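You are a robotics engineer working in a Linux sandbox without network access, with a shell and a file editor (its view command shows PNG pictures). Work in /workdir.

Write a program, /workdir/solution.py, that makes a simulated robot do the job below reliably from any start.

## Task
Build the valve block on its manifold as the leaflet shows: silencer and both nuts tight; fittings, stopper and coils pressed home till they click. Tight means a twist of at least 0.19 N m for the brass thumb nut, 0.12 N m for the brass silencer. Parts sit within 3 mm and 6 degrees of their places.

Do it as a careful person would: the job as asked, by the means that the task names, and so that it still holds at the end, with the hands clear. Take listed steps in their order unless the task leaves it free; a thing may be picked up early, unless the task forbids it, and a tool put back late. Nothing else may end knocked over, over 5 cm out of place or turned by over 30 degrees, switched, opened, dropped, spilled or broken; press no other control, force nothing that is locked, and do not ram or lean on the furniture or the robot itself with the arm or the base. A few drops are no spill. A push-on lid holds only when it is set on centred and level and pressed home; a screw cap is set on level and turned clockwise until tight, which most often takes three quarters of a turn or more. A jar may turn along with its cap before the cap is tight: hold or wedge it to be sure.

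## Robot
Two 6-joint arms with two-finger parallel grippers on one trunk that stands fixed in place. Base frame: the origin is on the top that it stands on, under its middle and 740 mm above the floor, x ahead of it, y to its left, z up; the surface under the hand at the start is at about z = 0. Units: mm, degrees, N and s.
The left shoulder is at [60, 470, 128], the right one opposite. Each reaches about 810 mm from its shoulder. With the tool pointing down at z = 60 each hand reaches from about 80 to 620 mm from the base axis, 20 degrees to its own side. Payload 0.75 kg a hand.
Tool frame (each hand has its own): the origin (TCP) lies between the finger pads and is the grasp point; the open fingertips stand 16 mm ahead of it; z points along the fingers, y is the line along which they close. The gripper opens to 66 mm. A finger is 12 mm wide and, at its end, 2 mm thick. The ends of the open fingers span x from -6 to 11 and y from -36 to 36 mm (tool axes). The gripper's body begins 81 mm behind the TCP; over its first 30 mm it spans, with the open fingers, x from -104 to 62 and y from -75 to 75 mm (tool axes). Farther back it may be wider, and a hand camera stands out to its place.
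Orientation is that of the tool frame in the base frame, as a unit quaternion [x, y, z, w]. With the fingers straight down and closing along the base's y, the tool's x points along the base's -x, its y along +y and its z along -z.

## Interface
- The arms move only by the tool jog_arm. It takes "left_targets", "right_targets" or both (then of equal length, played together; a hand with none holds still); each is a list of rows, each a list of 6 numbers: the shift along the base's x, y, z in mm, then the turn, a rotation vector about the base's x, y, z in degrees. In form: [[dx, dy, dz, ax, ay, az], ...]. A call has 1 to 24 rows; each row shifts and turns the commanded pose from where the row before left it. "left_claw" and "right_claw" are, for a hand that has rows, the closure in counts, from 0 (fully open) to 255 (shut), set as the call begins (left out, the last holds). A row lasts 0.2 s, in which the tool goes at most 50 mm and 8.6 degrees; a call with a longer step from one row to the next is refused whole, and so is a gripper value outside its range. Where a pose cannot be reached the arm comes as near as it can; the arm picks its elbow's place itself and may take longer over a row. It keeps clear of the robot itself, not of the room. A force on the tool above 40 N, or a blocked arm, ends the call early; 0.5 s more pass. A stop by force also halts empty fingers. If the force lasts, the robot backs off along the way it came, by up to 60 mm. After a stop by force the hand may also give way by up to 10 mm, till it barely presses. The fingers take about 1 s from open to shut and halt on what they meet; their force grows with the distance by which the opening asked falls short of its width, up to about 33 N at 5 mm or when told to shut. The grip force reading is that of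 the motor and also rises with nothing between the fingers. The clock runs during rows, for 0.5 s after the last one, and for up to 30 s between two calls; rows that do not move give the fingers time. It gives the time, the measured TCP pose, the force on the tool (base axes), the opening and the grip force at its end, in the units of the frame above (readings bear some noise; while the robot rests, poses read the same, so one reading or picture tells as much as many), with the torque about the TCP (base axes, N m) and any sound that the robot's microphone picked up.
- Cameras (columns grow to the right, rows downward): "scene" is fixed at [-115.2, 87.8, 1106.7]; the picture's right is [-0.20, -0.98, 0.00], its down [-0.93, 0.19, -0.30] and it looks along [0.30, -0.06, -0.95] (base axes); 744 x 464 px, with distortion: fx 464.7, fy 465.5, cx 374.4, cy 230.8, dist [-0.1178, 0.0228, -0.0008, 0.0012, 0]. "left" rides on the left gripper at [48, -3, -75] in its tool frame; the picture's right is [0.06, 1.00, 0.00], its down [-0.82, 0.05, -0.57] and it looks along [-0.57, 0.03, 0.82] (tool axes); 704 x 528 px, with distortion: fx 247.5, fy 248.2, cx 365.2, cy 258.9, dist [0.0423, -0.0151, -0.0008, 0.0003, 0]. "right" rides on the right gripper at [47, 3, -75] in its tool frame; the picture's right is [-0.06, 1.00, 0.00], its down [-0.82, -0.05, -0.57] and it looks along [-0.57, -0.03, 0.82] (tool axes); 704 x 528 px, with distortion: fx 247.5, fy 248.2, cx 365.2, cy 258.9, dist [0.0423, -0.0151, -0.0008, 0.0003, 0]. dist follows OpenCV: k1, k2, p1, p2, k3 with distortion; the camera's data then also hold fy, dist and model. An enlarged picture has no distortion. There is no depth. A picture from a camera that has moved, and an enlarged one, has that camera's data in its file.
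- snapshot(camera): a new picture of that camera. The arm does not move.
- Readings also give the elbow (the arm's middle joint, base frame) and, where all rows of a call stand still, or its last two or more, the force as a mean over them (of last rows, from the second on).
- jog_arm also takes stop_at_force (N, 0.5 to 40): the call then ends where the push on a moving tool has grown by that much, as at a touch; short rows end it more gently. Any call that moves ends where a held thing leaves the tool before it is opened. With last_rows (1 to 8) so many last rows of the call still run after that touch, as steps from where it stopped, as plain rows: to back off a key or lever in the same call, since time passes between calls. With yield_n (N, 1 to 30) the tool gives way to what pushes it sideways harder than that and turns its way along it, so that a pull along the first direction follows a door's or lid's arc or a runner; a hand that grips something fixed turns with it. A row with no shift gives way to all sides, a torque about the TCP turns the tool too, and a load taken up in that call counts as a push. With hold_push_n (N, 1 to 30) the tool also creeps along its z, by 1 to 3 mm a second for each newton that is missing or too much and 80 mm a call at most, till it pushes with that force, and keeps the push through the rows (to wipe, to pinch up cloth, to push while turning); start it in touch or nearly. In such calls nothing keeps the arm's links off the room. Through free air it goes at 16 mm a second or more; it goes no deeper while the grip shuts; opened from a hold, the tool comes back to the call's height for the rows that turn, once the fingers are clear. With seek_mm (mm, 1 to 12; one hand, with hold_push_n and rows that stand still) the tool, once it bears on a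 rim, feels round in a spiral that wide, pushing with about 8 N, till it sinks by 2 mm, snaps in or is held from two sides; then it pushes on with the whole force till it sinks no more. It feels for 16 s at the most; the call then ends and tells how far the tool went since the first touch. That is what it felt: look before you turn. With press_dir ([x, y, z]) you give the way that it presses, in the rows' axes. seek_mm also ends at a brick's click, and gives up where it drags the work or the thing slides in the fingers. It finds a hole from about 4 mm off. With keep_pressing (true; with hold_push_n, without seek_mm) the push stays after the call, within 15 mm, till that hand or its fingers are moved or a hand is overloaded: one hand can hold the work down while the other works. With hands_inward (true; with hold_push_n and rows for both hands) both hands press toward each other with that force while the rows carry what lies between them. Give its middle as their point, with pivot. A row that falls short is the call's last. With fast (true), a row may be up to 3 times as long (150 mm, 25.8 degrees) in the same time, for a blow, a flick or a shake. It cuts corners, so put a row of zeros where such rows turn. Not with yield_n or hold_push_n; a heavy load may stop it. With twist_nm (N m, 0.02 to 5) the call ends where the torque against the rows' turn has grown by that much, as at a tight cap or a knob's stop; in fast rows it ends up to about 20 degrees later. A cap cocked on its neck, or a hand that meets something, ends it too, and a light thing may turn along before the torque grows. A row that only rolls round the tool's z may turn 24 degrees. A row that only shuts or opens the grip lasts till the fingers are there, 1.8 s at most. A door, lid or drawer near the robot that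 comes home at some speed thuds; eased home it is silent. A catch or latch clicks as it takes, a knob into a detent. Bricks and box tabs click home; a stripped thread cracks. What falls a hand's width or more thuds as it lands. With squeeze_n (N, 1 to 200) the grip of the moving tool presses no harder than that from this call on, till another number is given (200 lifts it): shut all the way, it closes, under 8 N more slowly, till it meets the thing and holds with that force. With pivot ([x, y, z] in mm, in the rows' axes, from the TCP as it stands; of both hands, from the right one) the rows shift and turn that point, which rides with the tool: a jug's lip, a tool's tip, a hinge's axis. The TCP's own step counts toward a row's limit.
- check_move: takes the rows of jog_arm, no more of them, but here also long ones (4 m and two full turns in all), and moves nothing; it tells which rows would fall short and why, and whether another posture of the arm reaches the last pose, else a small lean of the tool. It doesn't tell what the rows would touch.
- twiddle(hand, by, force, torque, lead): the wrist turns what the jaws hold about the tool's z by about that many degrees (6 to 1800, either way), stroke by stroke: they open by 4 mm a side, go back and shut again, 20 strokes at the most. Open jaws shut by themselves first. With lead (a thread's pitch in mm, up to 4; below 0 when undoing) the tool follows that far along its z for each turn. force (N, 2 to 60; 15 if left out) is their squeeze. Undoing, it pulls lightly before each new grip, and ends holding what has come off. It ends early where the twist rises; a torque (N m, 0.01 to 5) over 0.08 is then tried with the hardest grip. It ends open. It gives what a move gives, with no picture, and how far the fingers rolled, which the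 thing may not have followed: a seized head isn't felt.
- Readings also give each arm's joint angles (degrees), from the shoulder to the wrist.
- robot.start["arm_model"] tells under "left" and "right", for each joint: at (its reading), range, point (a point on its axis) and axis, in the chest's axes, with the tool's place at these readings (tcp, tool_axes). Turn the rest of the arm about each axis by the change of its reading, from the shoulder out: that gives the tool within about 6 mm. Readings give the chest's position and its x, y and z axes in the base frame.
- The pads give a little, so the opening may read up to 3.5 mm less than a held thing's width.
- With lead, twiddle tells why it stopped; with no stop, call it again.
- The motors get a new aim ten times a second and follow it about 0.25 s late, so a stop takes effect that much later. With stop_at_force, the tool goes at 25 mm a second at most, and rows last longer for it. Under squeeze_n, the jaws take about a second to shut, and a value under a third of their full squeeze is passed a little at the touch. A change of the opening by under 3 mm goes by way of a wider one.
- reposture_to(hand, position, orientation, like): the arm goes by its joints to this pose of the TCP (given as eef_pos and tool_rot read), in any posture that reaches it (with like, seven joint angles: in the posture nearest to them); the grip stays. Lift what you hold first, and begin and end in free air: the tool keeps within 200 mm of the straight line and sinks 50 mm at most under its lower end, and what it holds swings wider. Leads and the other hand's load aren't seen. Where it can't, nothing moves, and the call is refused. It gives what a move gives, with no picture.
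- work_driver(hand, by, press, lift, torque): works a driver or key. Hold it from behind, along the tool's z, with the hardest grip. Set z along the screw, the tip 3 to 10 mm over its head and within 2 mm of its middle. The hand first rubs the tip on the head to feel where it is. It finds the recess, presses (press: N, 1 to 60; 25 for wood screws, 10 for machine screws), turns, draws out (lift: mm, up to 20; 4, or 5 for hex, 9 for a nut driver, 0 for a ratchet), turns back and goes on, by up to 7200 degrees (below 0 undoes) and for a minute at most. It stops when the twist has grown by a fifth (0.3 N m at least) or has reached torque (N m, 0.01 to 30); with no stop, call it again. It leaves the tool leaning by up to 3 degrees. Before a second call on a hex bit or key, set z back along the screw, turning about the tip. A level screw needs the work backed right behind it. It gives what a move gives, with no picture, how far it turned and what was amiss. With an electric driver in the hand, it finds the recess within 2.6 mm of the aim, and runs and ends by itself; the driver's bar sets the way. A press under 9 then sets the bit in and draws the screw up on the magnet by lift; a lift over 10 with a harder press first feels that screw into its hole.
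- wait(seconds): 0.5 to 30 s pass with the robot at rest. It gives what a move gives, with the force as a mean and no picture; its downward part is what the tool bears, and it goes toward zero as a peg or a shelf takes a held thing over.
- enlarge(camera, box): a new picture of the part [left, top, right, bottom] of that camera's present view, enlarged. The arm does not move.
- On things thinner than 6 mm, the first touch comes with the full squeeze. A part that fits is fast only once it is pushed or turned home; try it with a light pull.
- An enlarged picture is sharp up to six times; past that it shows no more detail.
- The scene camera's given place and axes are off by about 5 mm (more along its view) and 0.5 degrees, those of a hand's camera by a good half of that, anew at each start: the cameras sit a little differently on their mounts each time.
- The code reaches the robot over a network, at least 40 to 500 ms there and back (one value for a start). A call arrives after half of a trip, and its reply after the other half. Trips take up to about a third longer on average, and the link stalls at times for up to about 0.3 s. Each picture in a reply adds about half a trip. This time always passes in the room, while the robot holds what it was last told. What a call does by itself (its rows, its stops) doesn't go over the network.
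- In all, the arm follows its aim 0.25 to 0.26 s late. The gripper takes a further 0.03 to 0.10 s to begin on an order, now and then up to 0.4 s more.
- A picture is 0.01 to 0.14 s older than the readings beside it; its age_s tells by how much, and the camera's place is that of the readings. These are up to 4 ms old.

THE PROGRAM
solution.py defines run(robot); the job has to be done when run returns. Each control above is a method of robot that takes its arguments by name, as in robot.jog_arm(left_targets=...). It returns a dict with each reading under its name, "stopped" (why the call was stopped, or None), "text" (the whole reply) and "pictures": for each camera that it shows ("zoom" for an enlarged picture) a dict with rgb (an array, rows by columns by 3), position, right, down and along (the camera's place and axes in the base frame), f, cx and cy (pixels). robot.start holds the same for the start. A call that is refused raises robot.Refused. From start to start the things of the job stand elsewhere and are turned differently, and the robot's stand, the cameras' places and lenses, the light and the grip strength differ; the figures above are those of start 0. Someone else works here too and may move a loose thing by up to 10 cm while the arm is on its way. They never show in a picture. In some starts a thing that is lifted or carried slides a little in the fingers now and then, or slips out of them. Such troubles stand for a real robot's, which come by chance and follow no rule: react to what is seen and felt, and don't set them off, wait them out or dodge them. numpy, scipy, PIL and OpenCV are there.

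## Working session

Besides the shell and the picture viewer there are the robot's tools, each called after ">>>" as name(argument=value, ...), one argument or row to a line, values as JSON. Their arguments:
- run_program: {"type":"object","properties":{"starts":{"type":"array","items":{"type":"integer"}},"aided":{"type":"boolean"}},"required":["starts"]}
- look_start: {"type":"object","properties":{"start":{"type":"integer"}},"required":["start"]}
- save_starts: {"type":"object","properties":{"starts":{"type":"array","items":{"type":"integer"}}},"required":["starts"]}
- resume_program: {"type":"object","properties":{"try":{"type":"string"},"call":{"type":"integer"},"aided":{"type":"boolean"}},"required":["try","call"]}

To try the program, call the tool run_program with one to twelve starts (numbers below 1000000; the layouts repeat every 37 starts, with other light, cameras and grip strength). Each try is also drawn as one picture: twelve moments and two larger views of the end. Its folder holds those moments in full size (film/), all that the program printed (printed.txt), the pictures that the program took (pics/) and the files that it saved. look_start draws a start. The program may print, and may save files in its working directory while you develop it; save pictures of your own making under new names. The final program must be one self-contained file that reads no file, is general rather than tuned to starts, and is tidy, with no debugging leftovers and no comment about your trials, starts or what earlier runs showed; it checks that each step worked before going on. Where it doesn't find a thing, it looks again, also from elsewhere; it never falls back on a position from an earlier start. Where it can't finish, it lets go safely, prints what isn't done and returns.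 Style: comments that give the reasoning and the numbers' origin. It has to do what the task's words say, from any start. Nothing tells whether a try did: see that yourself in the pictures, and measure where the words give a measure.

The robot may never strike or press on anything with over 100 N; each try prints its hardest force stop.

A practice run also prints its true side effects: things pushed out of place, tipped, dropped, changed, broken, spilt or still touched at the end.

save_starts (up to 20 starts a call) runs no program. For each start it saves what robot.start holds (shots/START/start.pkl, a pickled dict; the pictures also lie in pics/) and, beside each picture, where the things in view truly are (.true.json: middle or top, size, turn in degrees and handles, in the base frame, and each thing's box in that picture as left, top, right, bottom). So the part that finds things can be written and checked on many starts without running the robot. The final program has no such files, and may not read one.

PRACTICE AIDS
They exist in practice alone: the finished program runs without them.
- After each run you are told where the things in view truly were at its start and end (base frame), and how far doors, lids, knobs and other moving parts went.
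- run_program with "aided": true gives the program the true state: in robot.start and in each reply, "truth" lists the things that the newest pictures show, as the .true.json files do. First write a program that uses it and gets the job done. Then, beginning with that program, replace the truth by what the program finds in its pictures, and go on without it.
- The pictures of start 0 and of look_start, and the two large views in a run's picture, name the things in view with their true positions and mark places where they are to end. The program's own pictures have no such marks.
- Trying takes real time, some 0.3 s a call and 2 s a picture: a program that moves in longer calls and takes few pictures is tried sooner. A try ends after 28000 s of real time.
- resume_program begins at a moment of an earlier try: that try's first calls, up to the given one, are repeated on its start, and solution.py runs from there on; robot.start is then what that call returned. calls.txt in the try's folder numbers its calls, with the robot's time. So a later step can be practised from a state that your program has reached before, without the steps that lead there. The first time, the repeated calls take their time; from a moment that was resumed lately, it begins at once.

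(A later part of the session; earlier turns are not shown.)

```bash
cd /workdir; cat src/f_find.py src/g_plan.py
```

```text
# ----------------------------------------------------------------------------------------------
# Finding the loose parts by their colours and shapes
# ----------------------------------------------------------------------------------------------

# Hue and its tolerance, in degrees, once the table's grey is divided out.
HUES = {"red": (0, 15), "orange": (25, 14), "bronze": (33, 15), "brass": (43, 16), "yellow": (52, 14),
        "green": (131, 40), "blue": (221, 28)}
WARM = ("orange", "bronze", "brass", "yellow")  # these overlap, so a blob of one may be any of them
# The flat tops of strap and rack are black, but with a sheen they are only a little darker than the table.
GREYS = ("black", "dark", "white")
FAMILIES = (WARM, ("red",), ("green",), ("blue",), ("black",), ("dark",), ("white",))
TABLE = Box((-75, 700), (-650, 610), (0, 30))  # the part of the table that the arms can reach


def ramp(x, zero, one):
    return np.clip((x - zero) / (one - zero), 0, 1)


def disc(diameter):
    return cv2.getStructuringElement(cv2.MORPH_ELLIPSE, (int(diameter) | 1,) * 2)


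def stacked(view, shape, T):
    """(colour, outline in pixels) of a shape's solids, the farthest first."""
    height, layers = carry(inv(T), view.T[:3, 3])[2], []
    for solid in sorted(shape.solids, key=lambda s: -abs(s.middle[2] - height)):
        outline = view.silhouette(solid, T)
        if outline is not None and solid.colour == "white":  # only its lit top is brighter than the table
            corners = carry(T, solid.corners)
            top = view.project(corners[np.argsort(corners[:, 2])[4:]]).astype(np.float32)
            layers += [(None, outline), ("white", cv2.convexHull(top)[:, 0])]
        elif outline is not None:
            layers.append((solid.colour, outline))
    return layers


def fill(canvas, polygon, value):
    cv2.fillPoly(canvas, [np.rint(polygon * 16).astype(np.int32)], value, cv2.LINE_8, 4)


class Blob:
    """A patch of one family of colours; cut tells that it may go on behind a finger or the picture's edge."""

    def __init__(self, family, outline, cut):
        self.family, self.cut = family, cut
        self.middle = (outline.min(0) + outline.max(0)) / 2
        self.size = np.linalg.norm(outline - self.middle, axis=1).max()


class Tints:
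    """How much each pixel of a view looks like each of the parts' colours, from 0 to 1.

    clear marks the pixels that may show the table or what is on it: not the fingers, the leaflet or
    the mast. robot marks those that may show the robot's other parts, which have no colour.
    """

    def __init__(self, view, screens, robot, things, grey=None):
        self.view = view
        self.clear = view.cover([(TABLE, np.eye(4))]) & ~view.cover(view.blockers, 1.0) & ~view.cover(screens, 1.0)
        self.robot = view.cover(robot, 3.0)
        self.scale = view.focal[0] / max(view.T[2, 3], 60)  # about so many pixels to the millimetre
        bare = self.clear & ~self.robot & ~view.cover(bodies_of(things), 4.0)
        shade = view.smooth / self.ground(bare, grey)
        hue, saturation, value = cv2.split(cv2.cvtColor(shade, cv2.COLOR_RGB2HSV))
        vivid = ramp(saturation, 0.18, 0.32) * ramp(value * saturation, 0.08, 0.16)
        glare = ramp(view.smooth[..., 0], 232, 250)  # where red is clipped, warm hues drift toward green
        self.maps = {"black": ramp(value, 0.8, 0.55) * (1 - vivid), "dark": ramp(value, 0.94, 0.78) * (1 - vivid),
                     "white": ramp(shade.min(-1), 1.05, 1.17)}
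        self.maps = {colour: image * ~self.robot for colour, image in self.maps.items()}
        for colour, (middle, width) in HUES.items():
            off = wrap(hue - middle)
            off = np.where((off > 0) & (colour in WARM), off * (1 - 0.6 * glare), off)
            self.maps[colour] = vivid * np.exp(-np.square(np.square(off / width)))
        self.maps = {colour: (image * self.clear).astype(np.float32) for colour, image in self.maps.items()}

    def ground(self, bare, grey):
        """The table's colour under every pixel: a smooth mean of the pixels that are near it."""
        small = cv2.resize(self.view.smooth, None, fx=0.125, fy=0.125, interpolation=cv2.INTER_AREA) + 1
        bare = cv2.resize(bare.astype(np.float32), small.shape[1::-1], interpolation=cv2.INTER_AREA) > 0.9
        enough = bare.mean() > 0.05 or grey is None and bare.any()
        ground = self.grey = np.median(small[bare], 0) if enough else np.median(small, (0, 1)) if grey is None else grey
        blur = float(np.clip(6 * self.scale, 3, 20))
        for near in (0.25, 0.18, 0.13, 0.1):
            weight = (bare * np.exp(-(abs(np.log(small / ground)).max(-1) / near) ** 2)).astype(np.float32)[..., None]
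            ground = ((cv2.GaussianBlur(small * weight, (0, 0), blur) + 0.01 * self.grey)
                      / (cv2.GaussianBlur(weight, (0, 0), blur)[..., None] + 0.01))
        return cv2.resize(ground.astype(np.float32), tuple(self.view.size))

    def confirms(self, thing, others):
        """The share of a thing that should show, and the share of that which has its colour."""
        layers = stacked(self.view, thing.shape, thing.T)
        if not layers or not any(self.view.inside(outline).any() for _, outline in layers):
            return 0.0, 0.0
        canvas = np.zeros(self.clear.shape, np.uint8)
        for k, (_, outline) in enumerate(layers):
            fill(canvas, outline, k + 1)
        whole = cv2.contourArea(cv2.convexHull(np.vstack([outline for _, outline in layers]).astype(np.float32)))
        near = [other for other in others if norm(other.middle() - thing.middle()) < other.shape.radius + 70 and other is not thing]
        canvas[~self.clear | self.robot | self.view.cover(bodies_of([t for t in near if t.middle()[2] > thing.T[2, 3] - 3]))] = 0
        seen = [cv2.dilate(self.maps[colour], disc(4 * self.scale))[canvas == k + 1]
                for k, (colour, _) in enumerate(layers) if colour]
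        seen = np.concatenate(seen)
        return np.count_nonzero(canvas) / max(whole, 1), seen.mean() if len(seen) else 0.0

    def unexplained(self, things):
        """The maps without what the known things account for."""
        # Anything has shadows and highlights; but the manifold's top is lit, so a black part on it shows.
        parts = self.view.cover(bodies_of([thing for thing in things if thing.shape is not MANIFOLD]), 3.0)
        manifold = [thing for thing in things if thing.shape is MANIFOLD]
        free = ~parts & ~self.view.cover(bodies_of(manifold), 4.0)
        top = self.view.cover([(MANIFOLD_TOP, thing.T) for thing in manifold]) & ~parts
        maps = {"white": self.maps["white"] * free, "black": self.maps["black"] * (free | top),
                "dark": self.maps["dark"] * free + self.maps["black"] * top}
        for family in FAMILIES[:4]:
            free = ~self.view.cover(bodies_of([thing for thing in things if set(thing.shape.colours) & set(family)]), 2.5)
            maps.update({colour: self.maps[colour] * free for colour in family})
        return maps

    def blobs(self, things):
        """The patches of colour that no known thing explains."""
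        maps, found = self.unexplained(things), []
        rim = cv2.erode(self.clear.astype(np.uint8), disc(5), borderValue=0) == 0
        for family in FAMILIES:
            # Holes in the manifold and shadows' cores are black too, but narrower than any black part.
            least = {"black": 14, "dark": 12, "white": 10}.get(family[0], 5)
            mask = (np.max([maps[colour] for colour in family], 0) > 0.6).astype(np.uint8)
            mask = cv2.morphologyEx(mask, cv2.MORPH_OPEN, disc(least * self.scale * 0.9))
            for outline in cv2.findContours(mask, cv2.RETR_EXTERNAL, cv2.CHAIN_APPROX_NONE)[0]:
                if len(outline) > 8:
                    found.append(Blob(family, self.view.on_level(outline[::3, 0], 15.0), rim[outline[:, 0, 1], outline[:, 0, 0]].any()))
        return found

    def match(self, maps, shape, T, reach):
        """Slide a shape by up to reach (mm) to where its colours fit best: (likeness, pose).

        Likeness is the share of its coloured faces that have their colour, less the share of a
        narrow band round it that has the colour too.
        """
        view, middle = self.view, carry(T, shape.middle)
        cell = max(0.7, shape.radius / 45)
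        zoom, at = 1 / (cell * view.scale_at(middle)), view.project(middle)
        layers = [(colour, (outline - at) * zoom) for colour, outline in stacked(view, shape, T)]
        if not layers:
            return -1.0, T
        half = np.minimum(np.ceil(np.max([abs(outline).max(0) for _, outline in layers], 0) + 4 / cell + 2), 300).astype(int)
        canvas = np.zeros(2 * half[::-1] + 1, np.uint8)
        for colour, outline in layers:
            fill(canvas, outline + half, 2 + shape.colours.index(colour) if colour else 1)
        band = (cv2.dilate(canvas, disc(8 / cell)) > 0) & (cv2.dilate((canvas > 1).astype(np.uint8), disc(3)) == 0)
        masks = [canvas == 2 + k for k in range(len(shape.colours))]
        areas = np.array([mask.sum() for mask in masks]) + 1e-3
        shares, slide = np.sqrt(areas) / np.sqrt(areas).sum(), int(reach / cell)
        warp, likeness = np.c_[np.eye(2) * zoom, half + slide - at * zoom], 0
        for colour, mask, area, share in zip(shape.colours, masks, areas, shares):
            window = cv2.warpAffine(maps[colour], warp, tuple(2 * (half + slide) + 1))
            spill = 0.5 if colour in ("black", "dark") else 1.0  # its own shadow lies round a black part
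            pattern = share * (mask / area - spill * band / (band.sum() + 1))
            if area < 1:  # a colour that this pose hides must not be there
                pattern = (canvas > 0) * -cell ** 2 / 100
            likeness = likeness + cv2.matchTemplate(window, pattern.astype(np.float32), cv2.TM_CCORR)
        row, column = np.unravel_index(likeness.argmax(), likeness.shape)
        there = view.on_level(at + (vec(column, row) - slide) / zoom, middle[2])[0]
        return float(likeness.max()), shifted(T, there - middle)


def fit_loose(view, kind, T, blockers, play=2.5):
    """Fit a part that rests at about T. A round one that lies may have tipped on to its thin end."""
    lying = kind.round and abs(T[2, 2]) < 0.5
    length = play * max(1, kind.shape.radius / 40) if abs(T[2, 1]) < 0.5 else play  # a bar's ends are less sure
    spin = 0.01 if kind.round and not lying else min(4.0, 120 * play / 2.5 / kind.shape.radius)
    along = rot(EZ * heading(T[:3, 2])) if lying else rot(EZ * (heading(T[:3, 1]) - 90))
    pivot = inv(T) @ pose(carry(T, kind.shape.middle), along)
    return Fit(view, kind.shape, T, (play, length, 0.8, 0.3, 4 if lying else 0.3, spin), blockers, pivot)


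class Finder:
    """Keeps the cell's list of loose parts true to what the hands' cameras show."""

    CELL = 20.0

    def __init__(self, cell, stock):
        self.cell, self.stock = cell, stock  # stock: how many there are of each kind
        grid = np.meshgrid(*[np.arange(a + 25, b - 20, self.CELL) for a, b in TABLE.ends[:2]], [15.0])
        self.spots = np.stack(grid, -1).reshape(-1, 3)
        self.doubt = np.ones(len(self.spots))  # how much each spot still wants looking at
        self.greys = {}

    def loose(self, kind=None):
        return [t for t in self.cell.things if isinstance(t, Part) and not t.seat and kind in (None, t.kind)]

    def missing(self, kind):
        return self.stock[kind] - sum(isinstance(t, Part) and t.kind is kind for t in self.cell.things)

    def standing(self):
        """The manifold and the parts that are not in a hand."""
        held = [arm.held for arm in self.cell.arms]
        return [t for t in self.cell.things if t is self.cell.manifold or isinstance(t, Part) and t not in held]

    def tints(self, arm, view):
        fixed = [thing for thing in self.cell.things if not isinstance(thing, Part) and thing is not self.cell.manifold]
        robot = bodies_of([thing for thing in fixed if thing.shape in (ARM_BASE, MAST_FOOT)])
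        screens = bodies_of([thing for thing in fixed if thing.shape not in (ARM_BASE, MAST_FOOT)])
        tints = Tints(view, screens, robot + arm.bodies()[:1] + self.cell.other(arm).bodies(), self.standing(), self.greys.get(arm))
        self.greys[arm] = tints.grey
        return tints

    def suspect(self, point, radius, weight):
        self.doubt += weight * (np.linalg.norm((self.spots - point)[:, :2], axis=1) < radius)

    def forget(self, part):
        """A part is not where it was. Whoever moved it, it will not have gone much over 10 cm."""
        self.cell.things.remove(part)
        self.suspect(part.middle(), 130, 2.0)

    def observe(self, arm):
        """Take a wide picture, drop the parts that it belies and add those that it newly shows."""
        view = self.cell.look(arm)
        tints = self.tints(arm, view)
        self.doubt[self.shown(view, self.cell.things)] *= 0.1
        for part in [part for part in self.loose() if part is not arm.held]:
            shown, agreement = tints.confirms(part, self.standing())
            if shown > 0.55 and agreement < 0.55 and view.scale_at(part.middle()) > 0.45:
                self.forget(part)
        tried, blobs = [], tints.blobs(self.standing())
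        while blobs and len(tried) < 24:
            tried.append(min(blobs, key=lambda blob: norm(blob.middle - view.T[:3, 3])))
            if self.examine(arm, tints, tried[-1]):
                blobs = tints.blobs(self.standing())
            blobs = [blob for blob in blobs if not any(blob.family == t.family and norm(blob.middle - t.middle) < 10 for t in tried)]
        return tints

    def examine(self, arm, tints, blob):
        """Enlarge a blob and add the part that it is; if that fails, it is worth another look."""
        # Parts of one colour may touch and make one blob; but any piece of a black bar would pass for a coil.
        least = 0.6 * blob.size if blob.family[0] in GREYS else 0.3 * min(blob.size, 40)
        most = 2 * blob.size if blob.cut else 4 * blob.size + 5 * (blob.family == ("red",))
        kinds = [kind for kind in self.stock if set(kind.shape.colours) & set(blob.family)
                 and least < kind.shape.radius < most and (self.missing(kind) > 0 or self.loose(kind) and kind not in (STRAP, RACK))]
        eye, part = tints.view.T[:3, 3], None
        if kinds and norm((eye - blob.middle)[:2]) < 1.4 * eye[2]:
            if tints.view.scale_at(blob.middle) < 1.5:
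                radius = max(55, 1.3 * blob.size, 2.3 * max(kind.shape.radius for kind in kinds) - blob.size)
                tints = self.tints(arm, self.cell.look(arm, around(blob.middle, radius)))
            part, hope = self.identify(tints, kinds, blob)
            if not part:
                self.suspect(blob.middle, min(blob.size, 90) + 20, hope ** 4)
        if part:
            self.cell.things.append(part)
        return part

    def supports(self, kind, rest, middle):
        """Heights on which a part near middle may rest: the table, the manifold, the rack or its holes."""
        heights = [0.0]
        for thing in [self.cell.manifold] + self.loose(RACK):
            top, here = thing.shape.solids[0], carry(inv(thing.T), middle)
            if kind is not RACK and (abs(here - top.middle) < top.high - top.middle + 12)[:2].all():
                heights.append(thing.T[2, 3] + top.high[2])
                if kind in (SILENCER, FITTING, STOPPER) and rest is kind.rests[0]:
                    heights.append(heights[-1] - kind.shape.solids[0].z[1])
        return heights

    def identify(self, tints, kinds, blob):
        """The part of these kinds, however it lies, that explains a blob best, or None; and its score."""
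        view, known, middle, size = tints.view, self.standing(), blob.middle, blob.size
        maps, pixel, trials = tints.unexplained(known), view.project(middle), []
        for kind in kinds:
            reach = min(max(size, kind.shape.radius - 0.6 * size) + 6, kind.shape.radius + size)
            step = 15 if kind.shape.radius < 50 else 4
            for rest in kind.rests:
                upright = abs(rest[2, 2]) > 0.9
                yaws = [0] if kind.round and upright else range(0, 180 if upright and 180 in kind.turns else 360, step)
                for height in self.supports(kind, rest, middle):
                    spot = view.on_level(pixel, height + carry(rest, kind.shape.middle)[2])[0]
                    found = [tints.match(maps, kind.shape, pose((*spot[:2], height), rot(EZ * yaw)) @ rest, reach) for yaw in yaws]
                    found.sort(key=lambda match: -match[0])
                    turned = [match for match in found if angle_between(match[1][:3, 0] + match[1][:3, 2], found[0][1][:3, 0] + found[0][1][:3, 2]) > 70]
                    odd = 0.05 * (rest is not kind.rests[0]) + 0.03 * (height > 0)  # most parts stand on the table
                    trials += [(likeness - odd, odd, kind, T) for likeness, T in found[:1] + turned[:1]]
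        trials.sort(key=lambda trial: -trial[0])
        best = (0.0, None)
        for likeness, odd, kind, T in trials[:6]:
            if likeness < max(0.4, trials[0][0] - 0.25):
                break
            near = bodies_of([thing for thing in known if norm(thing.middle() - middle) < thing.shape.radius + 80])
            fit = fit_loose(view, kind, T, [(solid, at) for solid, at in near if carry(at, solid.high)[2] > T[2, 3] + 17])
            likeness = tints.match(maps, kind.shape, fit.T, 0)[0]
            whole = view.lookup(tints.clear, carry(fit.T, kind.shape.skin)).mean()
            if kind in (STRAP, RACK):  # a dark edge of the furniture looks like a bar too, but has no ends
                beyond = carry(fit.T, kind.shape.middle + np.outer((-1, 1), EY) * (kind.shape.radius + 9))
                whole *= (view.lookup(tints.clear, beyond) & (view.lookup(maps["black"], beyond) < 0.7)).all()
            score = likeness + fit.support - odd
            self.cell.note("  try", kind.name, likeness, fit.support, whole, blob.cut, fit.T)
            if score > best[0]:
                sure = likeness > 0.5 + 2 * odd and fit.support > 0.45 + odd and whole > 0.9 and not (blob.cut and odd and whole < 0.99)
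                best = (score, Part(kind, fit.T) if sure else None)
        self.cell.note("blob", blob.family[0], blob.middle.round(), blob.size, best[1] and best[1].name)
        return best[1], best[0]

    def shown(self, view, things):
        """Which spots a view shows well, with room for a whole part round each."""
        eye = view.T[:3, 3]
        away = np.linalg.norm((self.spots - eye)[:, :2], axis=1)
        shown = (away < 1.1 * eye[2]) & (carry(inv(view.T), self.spots)[:, 2] > 60)
        tall = bodies_of([thing for thing in things if not isinstance(thing, Part) and thing.shape is not MANIFOLD])
        for offset in ((25, 0, 0), (-25, 0, 0), (0, 25, 0), (0, -25, 0)):
            points = self.spots[shown] + offset
            shown[shown] = view.inside(view.project(points)) & ~view.hidden(points, view.blockers, 1.0)
        shown[shown] = ~view.hidden(self.spots[shown] + EZ * 15, tall, 0.0)
        return shown

    def search(self, kinds, tries=24):
        """Look from one place after another until all the parts of these kinds are known."""
        cell, options = self.cell, []
        if all(self.missing(kind) <= 0 for kind in kinds):
            return True
        for arm in cell.arms:
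            for x, y, roll in itertools.product(range(20, 621, 100), range(-60, 561, 120), (-60, 0, 60)):
                goal = cell.viewpoint(arm, vec(x, y * arm.side, 0), 330, roll, -5)
                if goal is not None:
                    options.append([arm, goal, self.shown(cell.lens(arm, goal, OPEN), cell.things), 1.0])
        for _ in range(tries):
            def worth(option):  # doubt cleared, for the time that it takes (about 25 joint degrees a second)
                arm, goal, shown, fresh = option
                return fresh * self.doubt[shown].sum() / (5 + abs(goal - arm.q).max() / 25 + 5 * cell.in_the_way(arm))

            option = max(options, key=worth)
            option[3] *= 0.05
            option[0].set_claw(OPEN)
            cell.travel(*option[:2])
            self.observe(option[0])
            if all(self.missing(kind) <= 0 for kind in kinds):
                return True
        return False


# ----------------------------------------------------------------------------------------------
# Choosing a hand and a grasp
# ----------------------------------------------------------------------------------------------

class Grasp:
    """The tool's pose G in a part's frame, leaning by lean about the closing axis."""

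    def __init__(self, G, width, lean, cost):
        self.G, self.width, self.lean, self.cost = G, width, lean, cost


def grasps_of(kind, leans=range(-55, 60, 5)):
    found = []
    for closing, width, spots, lowest in kind.grips:
        for spot, lean, flip in itertools.product(spots, leans, (0,) if len(kind.turns) > 1 else (0, 180)):
            R = rot(EZ * closing) @ rot(EY * lean) @ rot(EZ * flip) @ DOWN
            # The tips go up to 7 mm past the spot; their corners, 6 mm aside, stay above lowest.
            room = (spot[2] - lowest - 6 * abs(np.sin(lean * RAD))) / max(np.cos(lean * RAD), 0.3)
            deepest = float(np.clip(room, 1.0, 7.0))
            for past in {deepest, min(deepest, 3.0)}:
                cost = 0.12 * norm(spot[:2]) + 0.6 * (deepest - past) + 3 * (width > 50)
                found.append(Grasp(pose(spot - R[:, 2] * (TIP - past), R), width, lean, cost))
    return found


def stances(kind, T):
    """The poses that are the same as T, for a part that looks alike when turned."""
    return [T @ pose(R=rot(EZ * turn)) for turn in kind.turns]


class Hold:
    """One way for an arm to have a grasp on a part at the pose T."""

    def __init__(self, arm, grasp, T, cost):
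        self.arm, self.grasp, self.T, self.cost = arm, grasp, T, cost
        self.tool, self.opening = T @ grasp.G, grasp.width


def best_hold(arm, grasp, poses, room, rise, slacks):
    """The best of the poses for this grasp, or None.

    The hand must also reach a place so much higher, and have room to open by one of the slacks.
    """
    options = []
    for T in poses:
        tool = T @ grasp.G
        lean = angle_between(tool[:3, 2], -EZ)
        if lean > 58 or abs(tool[2, 1]) > 0.13 or norm(tool[:3, 3] - arm.chain.shoulder) > 790:
            continue
        low, high = arm.joints_for(tool), arm.joints_for(shifted(tool, EZ * rise))
        margin = min(arm.margin(low), arm.margin(high))
        if margin > 3:
            # With the camera on the high side it looks straight down and hardly sees what is below a part.
            cost = lean * (0.3 if tool[2, 0] > 0 else 0.15) + (lean / 25) ** 2 + 25 / margin + abs(low[5]) / 90
            options.append(Hold(arm, grasp, T, cost))
    best = None
    for hold in sorted(options, key=lambda option: option.cost):
        if best and hold.cost >= best.cost:
            break
        openings = [min(grasp.width + 2 * slack, OPEN) for slack in slacks]
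        gaps = [room.clearance(hold.tool, opening, cap=7.0, floor=6.0) for opening in openings]
        tight = [max(0, 7 - gap) ** 2 / 2.5 + 1.5 * k if gap > 1.5 else np.inf for k, gap in enumerate(gaps)]
        hold.cost, hold.opening, hold.gap = hold.cost + min(tight), openings[np.argmin(tight)], gaps[np.argmin(tight)]
        if hold.cost < (best.cost if best else np.inf):
            best = hold
    return best
```

```bash
cd /workdir; cat dev/x7.py dev/x8.py dev/x9.py dev/devtools.py dev/draw.py dev/pic.py dev/replay.py tools/build.py
```

```text
import os
def run(robot):
    robot=Log(robot)
    try: body(robot)
    finally: robot.save()
NAMES={'orange seal plate':(SEAL,90),'blue valve':(VALVES[0],90),'green valve':(VALVES[1],90),'yellow valve':(VALVES[2],90),'white blanking block':(VALVES[3],90),'clamping strap':(STRAP,90),'black coil':(COIL,0),'brass thumb nut':(NUT,0),'blue air fitting':(FITTING,0)}
def extra(r): return [l for l in r['text'].split('\n') if not l.startswith(('left_','right_','chest','time','left joints','right joints','stops so'))]
def body(robot):
    V=int(os.getcwd().split('start')[-1])//37
    c=Cell(robot);truth=robot.start['truth']
    c.things.append(Thing('board',Shape([Box((545,700),(-160,300),(0,300))],spacing=15),np.eye(4)))
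    c.calibrate();L,R=c.arms;M=c.manifold.T
    pickle.dump(dict(s=[(a.hand,)+tuple(r) for a,*r in c.sightings],M=c.manifold.T,arms={a.hand:(a.offset,a.mount) for a in c.arms}),open('cal.pkl','wb'))
    P=[Part(NAMES[t['name']][0],pose((*t['centre'][:2],0),rot(EZ*(t['yaw']+90)))) for t in truth]+[Part(SILENCER,pose((408,-263,0)))]
    def near(x,y): return min(P,key=lambda p:norm(p.T[:2,3]-(x,y)))
    c.things+=P+[Thing('rack',Shape([Box((260,298),(-292,-100),(0,15))]),np.eye(4))]
    fit,sil,nut,nut2,strap,coil,coil2=near(363,-221),P[-1],near(236,92),near(386,-319),near(466,98),near(369,-125),near(190,-341)
    s1,s2,s3,green,blue=near(246,300),near(342,321),near(172,171),near(265,405),near(124,231)
    jobs=[[(fit,(FRONT,-21,-10),10,8)],[(sil,(FRONT,EXHAUST,-8),8,6)],
          [(strap,(-10,0,36),24,5),(nut,(-10,100,46),14,5)],
          [(s1,(0,21,0),16,3),(green,(0,21,8),8,3),(coil,(STEM,21,36),18,3)]][V]
    for part,seat,entry,n in jobs:
        try: do(c,part,M@pose(seat),entry,n,0)
        except Trouble as e: print('TROUBLE',e)
        robot.save()
def around(p,r): return p+np.array(list(itertools.product((-r,r),(-r,r),(-r/3,r/3))))
def do(c,part,S,entry,press,off):
    robot=c.robot;room=c.room([part]);t=time.process_time();best=None
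    for a in c.arms:
        for g in grasps_of(part.kind):
            if best and g.cost+abs(g.lean)*.3>best[0]: continue
            h1=best_hold(a,g,stances(part.kind,part.T),room,45,(8,5))
            h2=h1 and best_hold(a,g,stances(part.kind,S),room,entry+25,(3,))
            if h2 and (not best or g.cost+h1.cost+h2.cost<best[0]): best=(g.cost+h1.cost+h2.cost,h1,h2)
    if not best: raise Trouble('no plan '+part.name)
    _,h1,h2=best;a=h1.arm;g=h1.grasp
    print('==',part.name,a.hand,'lean %d w %d'%(g.lean,g.width),'call',len(robot.log))
    a.set_claw(66);c.travel(a,a.joints_for(shifted(h1.tool,EZ*45)))
    v=c.look(a,around(part.middle(),45 if part.kind is not STRAP else 120));F=Fit(v,part.shape,h1.T,(2,2,1.5,.4,.4,.01 if part.kind.round else 2))
    part.T=F.T;tool=F.T@g.G;a.set_claw(h1.opening)
    a.follow(a.line(shifted(tool,EZ*8),15));a.follow(a.line(tool,4))
    a.grip(0,1)
    a.held,a.hold=part,inv(a.true_pose())@part.T
    a.follow(a.line(shifted(a.true_pose(),EZ*40),15))
    c.travel(a,a.joints_for(shifted(h2.T@inv(a.hold),EZ*(entry+25))))
    v=c.look(a,np.vstack([around(S[:3,3]+EZ*entry,40),carry(a.true_pose()@a.hold,part.shape.corners)]));tl=a.true_pose()
    F=Fit(v,part.shape,tl@a.hold,(1.5,1.5,1.5,1,3,1.5),pivot=inv(a.hold)@pose((0,0,10)));print('in hand',round(F.support,2),F.change,a.opening)
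    a.hold=inv(tl)@F.T;M=c.manifold.T
    bl=[(s,F.T) for s in part.shape.solids]+[b for p in c.things if getattr(p,'seat',None) is not None for b in p.bodies()]
    Fm=Fit(v,MANIFOLD_MARKS,M,(1.5,1.5,1.5,.3,.3,.3),bl,pose((inv(M)@S)[:3,3]));print('manifold',round(Fm.support,2),Fm.change)
    goal=Fm.T@inv(M)@h2.T;tip=a.hold[:3,3]
    def state(): return step_between(goal,a.true_pose()@a.hold)
    def call(name,**k):
        t0=a.reply['time'];a.read(getattr(robot,name)(**k));a.find_aim();print(' ',name,'%.1fs'%(a.reply['time']-t0),state(),a.force,a.opening,extra(a.reply))
    def jac(): return a.chain.jacobian(a.q+a.offset,carry(a.true_pose(),tip))
    def wrist(d,yaw=0):
        J=jac();return np.r_[0,0,0,np.linalg.solve(np.vstack([J[:2,3:],J[5,3:]]),np.r_[d,yaw])]
    def pushed(N): return a.rest_aim(a.q)+a.push_aim(a.q+a.offset,-EZ*N,carry(a.true_pose(),tip))
    rng=np.random.default_rng(1);e=vec(0,1,0,0,0,0);IN=entry-(4.5 if part.kind is not SILENCER else 3.2)-3*(part.kind is STRAP)
    gx=np.stack(np.meshgrid(*[np.arange(-4,4.01,.2)]*2),-1).reshape(-1,2)
    def off(p,q):
        d=q-p;t=np.clip((gx-p)@d/max(d@d,1e-9),0,1);return np.linalg.norm(gx-p-t[:,None]*d,axis=1)
    for trial in range(press):
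        o=rng.normal(size=2)*.6
        a.follow(a.line(shifted(goal@inv(a.hold),EZ*(entry+2.5)+(*o,0)),8))
        for k in range(2):
            J=jac();s=state();miss=o-s[:2]-J[:2,1]*(entry-s[2])/J[2,1]
            if norm(miss)<.7 and (part.kind is not STRAP or abs(s[5])<.25): break
            st=wrist(miss,-s[5]*(not part.kind.round));w=a.q+st
            sg=np.where(st>=0,1,-1)*vec(0,0,0,.25,.2,.3);a.send([a.rest_aim(w)+sg*m*(-1)**i for i,m in enumerate(np.linspace(1.8,.5,6))]+[a.rest_aim(w)])
        h=state();d=(h[2]-entry+3.5)/-jac()[2,1];base=a.rest_aim(a.q)+e*STICK
        a.send([base+e*d*f for f in (0,.33,.66,1)]);s1=state()
        a.send([pushed(8)]*2);print('T%d hover'%trial,h[:3],'drop',s1[:3],'push',state(),'t %.0f'%a.reply['time'])
        belief=np.exp(-(gx**2).sum(1)/2/.8**2)+.1*np.exp(-(gx**2).sum(1)/2/1.8**2);last=state()[:2];leash=2.;bias=np.zeros(2);out=[]
        for k in range(24):
            here=state()[:2]
            if state()[2]<IN: break
            belief*=1-.85*np.exp(-(off(last,here)/.4)**2);last=here
            ends=[here+r*vec(np.cos(t),np.sin(t)) for t in np.arange(0,6.28,.196) for r in (1.5,2.5,3.5)]
            P=max(ends,key=lambda p:(belief*np.exp(-(off(here,p)/.4)**2)).sum()/(3+norm(p-here)))
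            u=unit(P-here);b=pushed(8);w=wrist(P-here+u*leash+bias)
            a.send([b+w*f for f in (.5,.75,1)])
            err=P-state()[:2];leash=np.clip(leash+.5*err@u,.5,6);bias=np.clip(bias+.25*err,-2,2)
            out.append('(%.1f %.1f|%.1f %.1f %.1f)'%(*P,*state()[:3]))
        print('   ',' '.join(out),'leash %.1f'%leash,bias,'END',state(),extra(a.reply))
        if trial==press-1: break
        a.send([a.rest_aim(a.q)]);a.follow(a.line(shifted(a.true_pose(),EZ*(entry+3-state()[2])),3))
        if trial%3==2:
            v=c.look(a,carry(a.true_pose()@a.hold,part.shape.corners*1.3));F=Fit(v,part.shape,a.true_pose()@a.hold,(1.5,1.5,1.5,1,3,1.5),pivot=inv(a.hold)@pose((0,0,10)));print('   in hand',round(F.support,2),F.change)
    c.look(a,around(S[:3,3]+EZ*entry,35))
    if state()[2]>IN: raise Trouble('not in')
    for N in (8,8,8,8,8,8)+((10,12,14,16,18,20,23,26,29,32) if part.kind in (FITTING,COIL) else ()):
        z=state()[2]
        if N==8 and z<1: continue
        a.send([pushed(N)]*2);print('  press',N,state(),a.force,a.opening,extra(a.reply))
        if 'heard' in a.reply['text']: break
    a.send([a.rest_aim(a.q)]*2);print('relax',state(),a.force)
    if part.kind is NUT:
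        for k in range(4):
            call('twiddle',hand=a.hand,by=(360,720,1800,1800)[k],lead=1.0,torque=0.25);print(a.q)
            c.look(a,around(S[:3,3]+EZ*entry,35))
            if a.reply['stopped']: break
    a.grip(g.width+6,2);part.T=a.true_pose()@a.hold;part.seat=S;a.held=None
    a.follow(a.line(shifted(a.true_pose(),EZ*45),12));a.grip(66,1)
    v=c.look(a,around(S[:3,3]+EZ*entry,40));F=Fit(v,part.shape,goal,(1.5,1.5,4,1,1,1));print('seated',round(F.support,2),F.change,'t',a.reply['time']);part.T=F.T
    if part.kind is SILENCER:
        a=c.arms[0];base=pose(F.T[:3,3]+EZ*(11+TIP),rot(EZ*28)@DOWN);a.set_claw(32)
        c.travel(a,a.joints_for(shifted(base,EZ*45)));a.follow(a.line(base,6));a.hold=inv(base)@F.T;goal=S
        q5=a.q[5]
        for k in range(30):
            call('twiddle',hand=a.hand,by=56,lead=1.0,torque=0.16)
            if a.reply['stopped']: break
            q=a.q.copy();q[5]=q5;a.set_claw(32);a.follow(a.sweep(a.q,q))
            if k%6==5: c.look(a,around(S[:3,3]+EZ*entry,35))
        a.follow(a.line(shifted(a.true_pose(),EZ*45),12));a.grip(66,1)
        v=c.look(a,around(S[:3,3]+EZ*entry,40));F=Fit(v,part.shape,S,(1.5,1.5,4,1,1,1));print('seated',round(F.support,2),F.change,'t',a.reply['time'])
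import os
def run(robot):
    robot=Log(robot)
    try: body(robot)
    finally: robot.save()
NAMES={'orange seal plate':(SEAL,90),'blue valve':(VALVES[0],90),'green valve':(VALVES[1],90),'yellow valve':(VALVES[2],90),'white blanking block':(VALVES[3],90),'clamping strap':(STRAP,90),'black coil':(COIL,0),'brass thumb nut':(NUT,0),'blue air fitting':(FITTING,0)}
def extra(r): return [l for l in r['text'].split('\n') if not l.startswith(('left_','right_','chest','time','left joints','right joints','stops so'))]
def body(robot):
    V=int(os.getcwd().split('start')[-1])//37
    c=Cell(robot);truth=robot.start['truth']
    c.things.append(Thing('board',Shape([Box((545,700),(-160,300),(0,300))],spacing=15),np.eye(4)))
    c.calibrate();L,R=c.arms;M=c.manifold.T
    pickle.dump(dict(s=[(a.hand,)+tuple(r) for a,*r in c.sightings],M=c.manifold.T,arms={a.hand:(a.offset,a.mount) for a in c.arms}),open('cal.pkl','wb'))
    P=[Part(NAMES[t['name']][0],pose((*t['centre'][:2],0),rot(EZ*(t['yaw']+90)))) for t in truth]+[Part(SILENCER,pose((408,-263,0)))]
    def near(x,y): return min(P,key=lambda p:norm(p.T[:2,3]-(x,y)))
    c.things+=P+[Thing('rack',Shape([Box((260,298),(-292,-100),(0,15))]),np.eye(4))]
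    fit,sil,nut,nut2,strap,coil,coil2=near(363,-221),P[-1],near(236,92),near(386,-319),near(466,98),near(369,-125),near(190,-341)
    s1,s2,s3,green,blue=near(246,300),near(342,321),near(172,171),near(265,405),near(124,231)
    global SQ
    SQ=(200,10)[V%2]
    jobs=[[(sil,(FRONT,EXHAUST,-8),8,1)],[(strap,(-10,0,36),24,1),(nut,(-10,100,46),14,1)]][V//2]
    for part,seat,entry,n in jobs:
        try: do(c,part,M@pose(seat),entry,n,0)
        except Trouble as e: print('TROUBLE',e)
        robot.save()
def around(p,r): return p+np.array(list(itertools.product((-r,r),(-r,r),(-r/3,r/3))))
def do(c,part,S,entry,press,off):
    robot=c.robot;room=c.room([part]);t=time.process_time();best=None
    for a in c.arms:
        for g in grasps_of(part.kind):
            if best and g.cost+abs(g.lean)*.3>best[0]: continue
            h1=best_hold(a,g,stances(part.kind,part.T),room,45,(8,5))
            h2=h1 and best_hold(a,g,stances(part.kind,S),room,entry+25,(3,))
            if h2 and (not best or g.cost+h1.cost+h2.cost<best[0]): best=(g.cost+h1.cost+h2.cost,h1,h2)
    if not best: raise Trouble('no plan '+part.name)
    _,h1,h2=best;a=h1.arm;g=h1.grasp
    print('==',part.name,a.hand,'lean %d w %d'%(g.lean,g.width),'call',len(robot.log))
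    a.set_claw(66);c.travel(a,a.joints_for(shifted(h1.tool,EZ*45)))
    v=c.look(a,around(part.middle(),45 if part.kind is not STRAP else 120));F=Fit(v,part.shape,h1.T,(2,2,1.5,.4,.4,.01 if part.kind.round else 2))
    part.T=F.T;tool=F.T@g.G;a.set_claw(h1.opening)
    a.follow(a.line(shifted(tool,EZ*8),15));a.follow(a.line(tool,4))
    a.grip(0,1)
    a.held,a.hold=part,inv(a.true_pose())@part.T
    a.follow(a.line(shifted(a.true_pose(),EZ*40),15))
    c.travel(a,a.joints_for(shifted(h2.T@inv(a.hold),EZ*(entry+25))))
    v=c.look(a,np.vstack([around(S[:3,3]+EZ*entry,40),carry(a.true_pose()@a.hold,part.shape.corners)]));tl=a.true_pose()
    F=Fit(v,part.shape,tl@a.hold,(1.5,1.5,1.5,1,3,1.5),pivot=inv(a.hold)@pose((0,0,10)));print('in hand',round(F.support,2),F.change,a.opening)
    a.hold=inv(tl)@F.T;M=c.manifold.T
    bl=[(s,F.T) for s in part.shape.solids]+[b for p in c.things if getattr(p,'seat',None) is not None for b in p.bodies()]
    Fm=Fit(v,MANIFOLD_MARKS,M,(1.5,1.5,1.5,.3,.3,.3),bl,pose((inv(M)@S)[:3,3]));print('manifold',round(Fm.support,2),Fm.change)
    goal=Fm.T@inv(M)@h2.T;tip=a.hold[:3,3]
    def state(): return step_between(goal,a.true_pose()@a.hold)
    def call(name,**k):
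        t0=a.reply['time'];a.read(getattr(robot,name)(**k));a.find_aim();print(' ',name,'%.1fs'%(a.reply['time']-t0),state(),a.force,a.opening,extra(a.reply))
    def jac(): return a.chain.jacobian(a.q+a.offset,carry(a.true_pose(),tip))
    def wrist(d,yaw=0):
        J=jac();return np.r_[0,0,0,np.linalg.solve(np.vstack([J[:2,3:],J[5,3:]]),np.r_[d,yaw])]
    def pushed(N): return a.rest_aim(a.q)+a.push_aim(a.q+a.offset,-EZ*N,carry(a.true_pose(),tip))
    rng=np.random.default_rng(1);e=vec(0,1,0,0,0,0);IN=entry-(4.5 if part.kind is not SILENCER else 3.2)-3*(part.kind is STRAP)
    gx=np.stack(np.meshgrid(*[np.arange(-4,4.01,.2)]*2),-1).reshape(-1,2)
    def off(p,q):
        d=q-p;t=np.clip((gx-p)@d/max(d@d,1e-9),0,1);return np.linalg.norm(gx-p-t[:,None]*d,axis=1)
    for trial in range(press):
        o=rng.normal(size=2)*.6
        a.follow(a.line(shifted(goal@inv(a.hold),EZ*(entry+2.5)+(*o,0)),8))
        for k in range(2):
            J=jac();s=state();miss=o-s[:2]-J[:2,1]*(entry-s[2])/J[2,1]
            if norm(miss)<.7 and (part.kind is not STRAP or abs(s[5])<.25): break
            st=wrist(miss,-s[5]*(not part.kind.round));w=a.q+st
            sg=np.where(st>=0,1,-1)*vec(0,0,0,.25,.2,.3);a.send([a.rest_aim(w)+sg*m*(-1)**i for i,m in enumerate(np.linspace(1.8,.5,6))]+[a.rest_aim(w)])
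        h=state();d=(h[2]-entry+3.5)/-jac()[2,1];base=a.rest_aim(a.q)+e*STICK
        a.send([base+e*d*f for f in (0,.33,.66,1)]);s1=state()
        a.send([pushed(8)]*2);print('T%d hover'%trial,h[:3],'drop',s1[:3],'push',state(),'t %.0f'%a.reply['time'])
        belief=np.exp(-(gx**2).sum(1)/2/.8**2)+.1*np.exp(-(gx**2).sum(1)/2/1.8**2);last=state()[:2];leash=2.;bias=np.zeros(2);out=[]
        for k in range(24):
            here=state()[:2]
            if state()[2]<IN: break
            belief*=1-.85*np.exp(-(off(last,here)/.4)**2);last=here
            ends=[here+r*vec(np.cos(t),np.sin(t)) for t in np.arange(0,6.28,.196) for r in (1.5,2.5,3.5)]
            P=max(ends,key=lambda p:(belief*np.exp(-(off(here,p)/.4)**2)).sum()/(3+norm(p-here)))
            u=unit(P-here);b=pushed(8);w=wrist(P-here+u*leash+bias)
            a.send([b+w*f for f in (.5,.75,1)])
            err=P-state()[:2];leash=np.clip(leash+.5*err@u,.5,6);bias=np.clip(bias+.25*err,-2,2)
            out.append('(%.1f %.1f|%.1f %.1f %.1f)'%(*P,*state()[:3]))
        print('   ',' '.join(out),'leash %.1f'%leash,bias,'END',state(),extra(a.reply))
        if trial==press-1: break
        a.send([a.rest_aim(a.q)]);a.follow(a.line(shifted(a.true_pose(),EZ*(entry+3-state()[2])),3))
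        if trial%3==2:
            v=c.look(a,carry(a.true_pose()@a.hold,part.shape.corners*1.3));F=Fit(v,part.shape,a.true_pose()@a.hold,(1.5,1.5,1.5,1,3,1.5),pivot=inv(a.hold)@pose((0,0,10)));print('   in hand',round(F.support,2),F.change)
    c.look(a,around(S[:3,3]+EZ*entry,35))
    if state()[2]>IN: raise Trouble('not in')
    for N in (8,8,8,8,8,8)+((10,12,14,16,18,20,23,26,29,32) if part.kind in (FITTING,COIL) else ()):
        z=state()[2]
        if N==8 and z<1: continue
        a.send([pushed(N)]*2);print('  press',N,state(),a.force,a.opening,extra(a.reply))
        if 'heard' in a.reply['text']: break
    a.send([a.rest_aim(a.q)]*2);print('relax',state(),a.force)
    a.grip(g.width+6,2);part.T=a.true_pose()@a.hold;part.seat=S;a.held=None
    a.follow(a.line(shifted(a.true_pose(),EZ*45),12));a.grip(66,1)
    v=c.look(a,around(S[:3,3]+EZ*entry,40));F=Fit(v,part.shape,goal,(1.5,1.5,4,1,1,1));print('seated',round(F.support,2),F.change,'t',a.reply['time']);part.T=F.T
    if part.kind in (SILENCER,NUT):
        a=c.arms[0];h=a.hand;sil=part.kind is SILENCER
        base=pose(F.T[:3,3]+EZ*((12 if sil else 7)+TIP),rot(EZ*28)@DOWN);w=23.6 if sil else 26;a.set_claw(w+8)
        q=a.joints_for(base)
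        if not sil: q[5]=-160;base=a.true_pose(q)
        c.travel(a,a.joints_for(shifted(base,EZ*45)));a.follow(a.line(base,6));a.hold=inv(base)@F.T;goal=S
        home=a.aim.copy();span=56 if sil else 320;hi=0
        def roll(d,pace=23,**k):
            n=int(abs(d)/pace)+1;z=a.chain.forward(a.aim)[0][:3,2];a.aim=a.aim+np.r_[np.zeros(5),d]
            a.read(robot.jog_arm(**{h+'_targets':[[0,0,0,*(z*d/n)]]*n+[[0]*6]*2,h+'_claw':a.claw},**k))
            tq=a.torque@a.chain.forward(a.q)[0][:3,2]
            return '%.2f/%.2f%s'%(a.aim[5]-a.q[5],tq,extra(a.reply) or '')
        def see():
            v=c.look(a,carry(S,part.shape.corners*1.6));F=Fit(v,part.shape,part.T,(1,1,1.5,.5,.5,.01));part.T=F.T;return '%.2f'%F.support,step_between(S,F.T)[:3]
        for k in range(36 if sil else 11):
            t0=a.reply['time'];a.grip(0,1,squeeze_n=SQ);o=(a.opening,a.reply[h+'_grip_force'])
            r=[roll(span/(1 if sil else 4)) for _ in range(1 if sil else 4)];st=state()[:3]
            a.grip(w+8,1);back=roll(-span)
            print(k,o,*r,'back',back,st,*(see() if not sil or k%3==0 else ()),'%.1fs'%(a.reply['time']-t0))
            if k%(3 if not sil else 14)==2: a.follow(a.line(shifted(base,EZ*(part.T[2,3]-F.T[2,3]-1.5)),2))
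            hi+=abs(float(r[-1].split('/')[0]))>.75
            if hi>=2: break
        print('fine');a.grip(0,1,squeeze_n=200)
        print(*[roll(1.5) for _ in range(14)]);print(*[roll(8) for _ in range(4)]);print(*[roll(-.5) for _ in range(3)])
        a.grip(w+8,1);print(see())
        a.follow(a.line(shifted(a.true_pose(),EZ*45),12));a.grip(66,1);print(see())
STOCK={SILENCER:1,FITTING:3,STOPPER:1,SEAL:4,STRAP:1,NUT:2,COIL:3,RACK:1,**{v:1 for v in VALVES}}
def run(robot):
    robot=Log(robot)
    try:
        c=Cell(robot);c.calibrate();dump_cal(c);f=Finder(c,STOCK);t=c.arms[0].reply['time']
        ok=f.search(list(STOCK),14);dump_cal(c)
        print(ok,'t %.0f %.0f cpu %.0f'%(t,max(a.reply['time'] for a in c.arms),time.process_time()),{k.name:f.missing(k) for k in STOCK if f.missing(k)})
        for p in f.loose(): c.note('FOUND',p.name,p.T)
    finally: robot.save()
import pickle, time, os
np.set_printoptions(suppress=True,linewidth=200,precision=2)
class Log:
    def __init__(s,robot): s.r=robot; s.log=[('start',{},s.slim(robot.start))]; s.start=robot.start; s.Refused=robot.Refused
    def slim(s,r):
        r=dict(r); r['pictures']={c:{k:v for k,v in p.items() if k!='rgb'} for c,p in r.get('pictures',{}).items()}; return r
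    def __getattr__(s,n):
        def f(**k):
            r=getattr(s.r,n)(**k); s.log.append((n,k,s.slim(r))); return r
        return f
    def save(s): pickle.dump(s.log,open('log.pkl','wb'))
NOTES=open('notes.txt','w') if 'runs' in os.getcwd() else None
def _short(v):
    if isinstance(v,np.ndarray) and v.shape==(4,4): return '@(%.1f %.1f %.1f h%.0f t%.0f)'%(*v[:3,3],heading(v[:3,0] if abs(v[2,2])>.7 else v[:3,2]),angle_between(v[:3,2],EZ))
    if isinstance(v,(float,np.floating)): return '%.2f'%v
    return str(v)
def _note(self,*values):
    log=self.robot.log;t=next((r['time'] for _,_,r in log[::-1] if 'time' in r),0)
    print('c%d t%.0f cpu%.0f'%(len(log)-1,t,time.process_time()),*map(_short,values),file=NOTES,flush=True)
Cell.note=_note
def dump_cal(c): pickle.dump(dict(s=[(a.hand,)+tuple(r) for a,*r in c.sightings],M=c.manifold.T,arms={a.hand:(a.offset,a.mount) for a in c.arms},things=[(t.name,t.T) for t in c.things]),open('cal.pkl','wb'))
from lib import *
import json,pickle,glob
np.set_printoptions(suppress=True,linewidth=200,precision=2)
def load(f):
    p=json.load(open(f[:-4]+'.json')); p['rgb']=cv2.imread(f)[...,::-1].copy(); return p
def overlay(im,view,shape,T,col=(0,255,0),s=1,blockers=()):
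    pts,_=shape.edges(carry(inv(T),view.T[:3,3]),3/view.scale_at(carry(T,shape.middle)))
    W=carry(T,pts);W=W[~view.hidden(W,list(view.blockers)+list(blockers),0)]
    for u,v in view.project(W):
        if 0<=u<view.size[0] and 0<=v<view.size[1]: cv2.circle(im,(int(((u+.5)*s-.5)*16),int(((v+.5)*s-.5)*16)),8,col,-1,cv2.LINE_AA,4)
    return im
def save(im,f='/tmp/m.png'): cv2.imwrite(f,im[...,::-1])
def grid(ims,cols):
    H=max(i.shape[0] for i in ims);W=max(i.shape[1] for i in ims);m=np.zeros((H*(-(-len(ims)//cols)),W*cols,3),np.uint8)
    for k,i in enumerate(ims): m[k//cols*H:k//cols*H+i.shape[0],k%cols*W:k%cols*W+i.shape[1]]=i
    return m
class Run:
    """calibrated views of a logged run"""
    def __init__(s,d):
        s.d=d='/workdir/runs/'+d+'/';s.log=pickle.load(open(d+'log.pkl','rb'));s.start=s.log[0][2]
        for h in ('left','right'): s.start['pictures'][h]['rgb']=np.zeros((528,704,3),np.uint8)
        s.cal=pickle.load(open(d+'cal.pkl','rb'));s.M=s.cal['M'];s.A={h:Arm(s,h) for h in ('left','right')}
        for h,a in s.A.items(): a.offset,a.mount=s.cal['arms'][h]
        s.pics=[];last=s.start
        for i,(n,k,r) in enumerate(s.log):
            if 'left_opening' in r: last=r
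            if n in('snapshot','enlarge') and k['camera']!='scene': s.pics.append((i,k['camera'],last[k['camera']+'_opening'],list(r['pictures'])[0]))
        fs=sorted(f for f in glob.glob(d+'pics/*.png') if '000_' not in f and 'scene' not in f)
        s.files=fs
    def view(s,j):
        i,h,o,c=s.pics[j];a=s.A[h];p=load(s.files[j]);a.read_camera(p);v=View(p,a.true_pose()@a.mount);v.blockers=fingers_at(a.true_pose(),o);v.hand=h;v.tool=a.true_pose();return v
# pic.py scale cols run:c,c,c run:c ...   pictures by call number (the last picture at or before it)
from draw import *
import sys
sc,cols=float(sys.argv[1]),int(sys.argv[2]);ims=[]
for spec in sys.argv[3:]:
    r,cs=spec.split(':');R=Run(r)
    for c in cs.split(','):
        if '-' in c: a,b=map(int,c.split('-'));js=[j for j,p in enumerate(R.pics) if a<=p[0]<=b]
        else: js=[max(j for j,p in enumerate(R.pics) if p[0]<=int(c))]
        for j in js:
            im=cv2.resize(R.view(j).rgb,None,fx=sc,fy=sc,interpolation=cv2.INTER_AREA);cv2.putText(im,'%s c%d'%(r[4:].replace('start','s'),R.pics[j][0]),(3,16),0,.55,(255,0,0),2);ims.append(im)
save(grid(ims,cols))
# replay.py run [v]: run the finder again on a try's pictures
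from draw import *
import sys,time
STOCK={SILENCER:1,FITTING:3,STOPPER:1,SEAL:4,STRAP:1,NUT:2,COIL:3,RACK:1,**{v:1 for v in VALVES}}
def short(v):
    if isinstance(v,np.ndarray) and v.shape==(4,4): return '@(%.0f %.0f %.0f h%.0f t%.0f)'%(*v[:3,3],heading(v[:3,0] if abs(v[2,2])>.7 else v[:3,2]),angle_between(v[:3,2],EZ))
    return '%.2f'%v if isinstance(v,(float,np.floating)) else str(v)
def replay(name,verbose=False):
    R=Run(name);c=Cell(R);c.arms=[R.A['left'],R.A['right']];c.manifold=Thing('manifold',MANIFOLD,R.M);c.things.append(c.manifold)
    now=[0];c.note=lambda *a:print('  c%d'%now[0],*map(short,a)) if verbose or a[0]=='leaflet' else None
    first=int([l for l in open(R.d+'notes.txt') if 'leaflet' in l][-1].split()[0][1:]);ov=[]
    for h in ('left','right'):
        j=min(j for j,p in enumerate(R.pics) if p[1]==h);v=R.view(j);ov.append((R.A[h],R.A[h].q,v))
    w=Thing('w',STAND,np.eye(4));c.things.append(w);c.find_leaflet(ov,w);f=Finder(c,STOCK);t=time.process_time();n=0
    starts=[j for j,p in enumerate(R.pics) if p[0]>first and R.log[p[0]-1][0]=='jog_arm']+[len(R.pics)];done=None
    for j,e in zip(starts,starts[1:]):
        vs=[R.view(k) for k in range(j,e)];v=vs[0];a=R.A[v.hand];o=c.other(a);now[0]=R.pics[j][0]
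        o.read([r for _,_,r in R.log[:now[0]] if 'left_opening' in r][-1]);z=[0]
        def look(arm,points=None):
            if points is None: return v
            z[0]+=1;m=points.mean(0);return max([w for w in vs if w is v or w.inside(w.project(m+(points-m)*.55)).all()],key=lambda w:w.focal[0])
        c.look=look;old=set(f.loose());f.observe(a);n+=z[0]
        if old-set(f.loose()): print('  c%d lost'%now[0],[(p.name,short(p.T)) for p in old-set(f.loose())])
        if done is None and all(f.missing(k)<=0 for k in STOCK): done=starts.index(j)+1
    print(name,'views',len(starts)-1,'done',done,'zooms',n,'cpu %.0f'%(time.process_time()-t),{k.name:f.missing(k) for k in STOCK if f.missing(k)},
          'odd',[(p.name,short(p.T)) for p in f.loose() if p.T[2,2]<.9 or p.T[2,3]>3 or f.missing(p.kind)<0])
    return c,f,R
if __name__=='__main__':
    for n in sys.argv[1].split(','): replay(n,len(sys.argv)>2)
import glob,sys
src=''.join(open(f).read() for f in sorted(glob.glob('/workdir/src/*.py')))
open('/workdir/dev/lib.py','w').write(src)
if len(sys.argv)>1 and sys.argv[1]=='final': open('/workdir/solution.py','w').write(src)
elif len(sys.argv)>1: open('/workdir/solution.py','w').write(src+'\n\n'+open('/workdir/dev/devtools.py').read()+'\n\n'+open(sys.argv[1]).read())
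```

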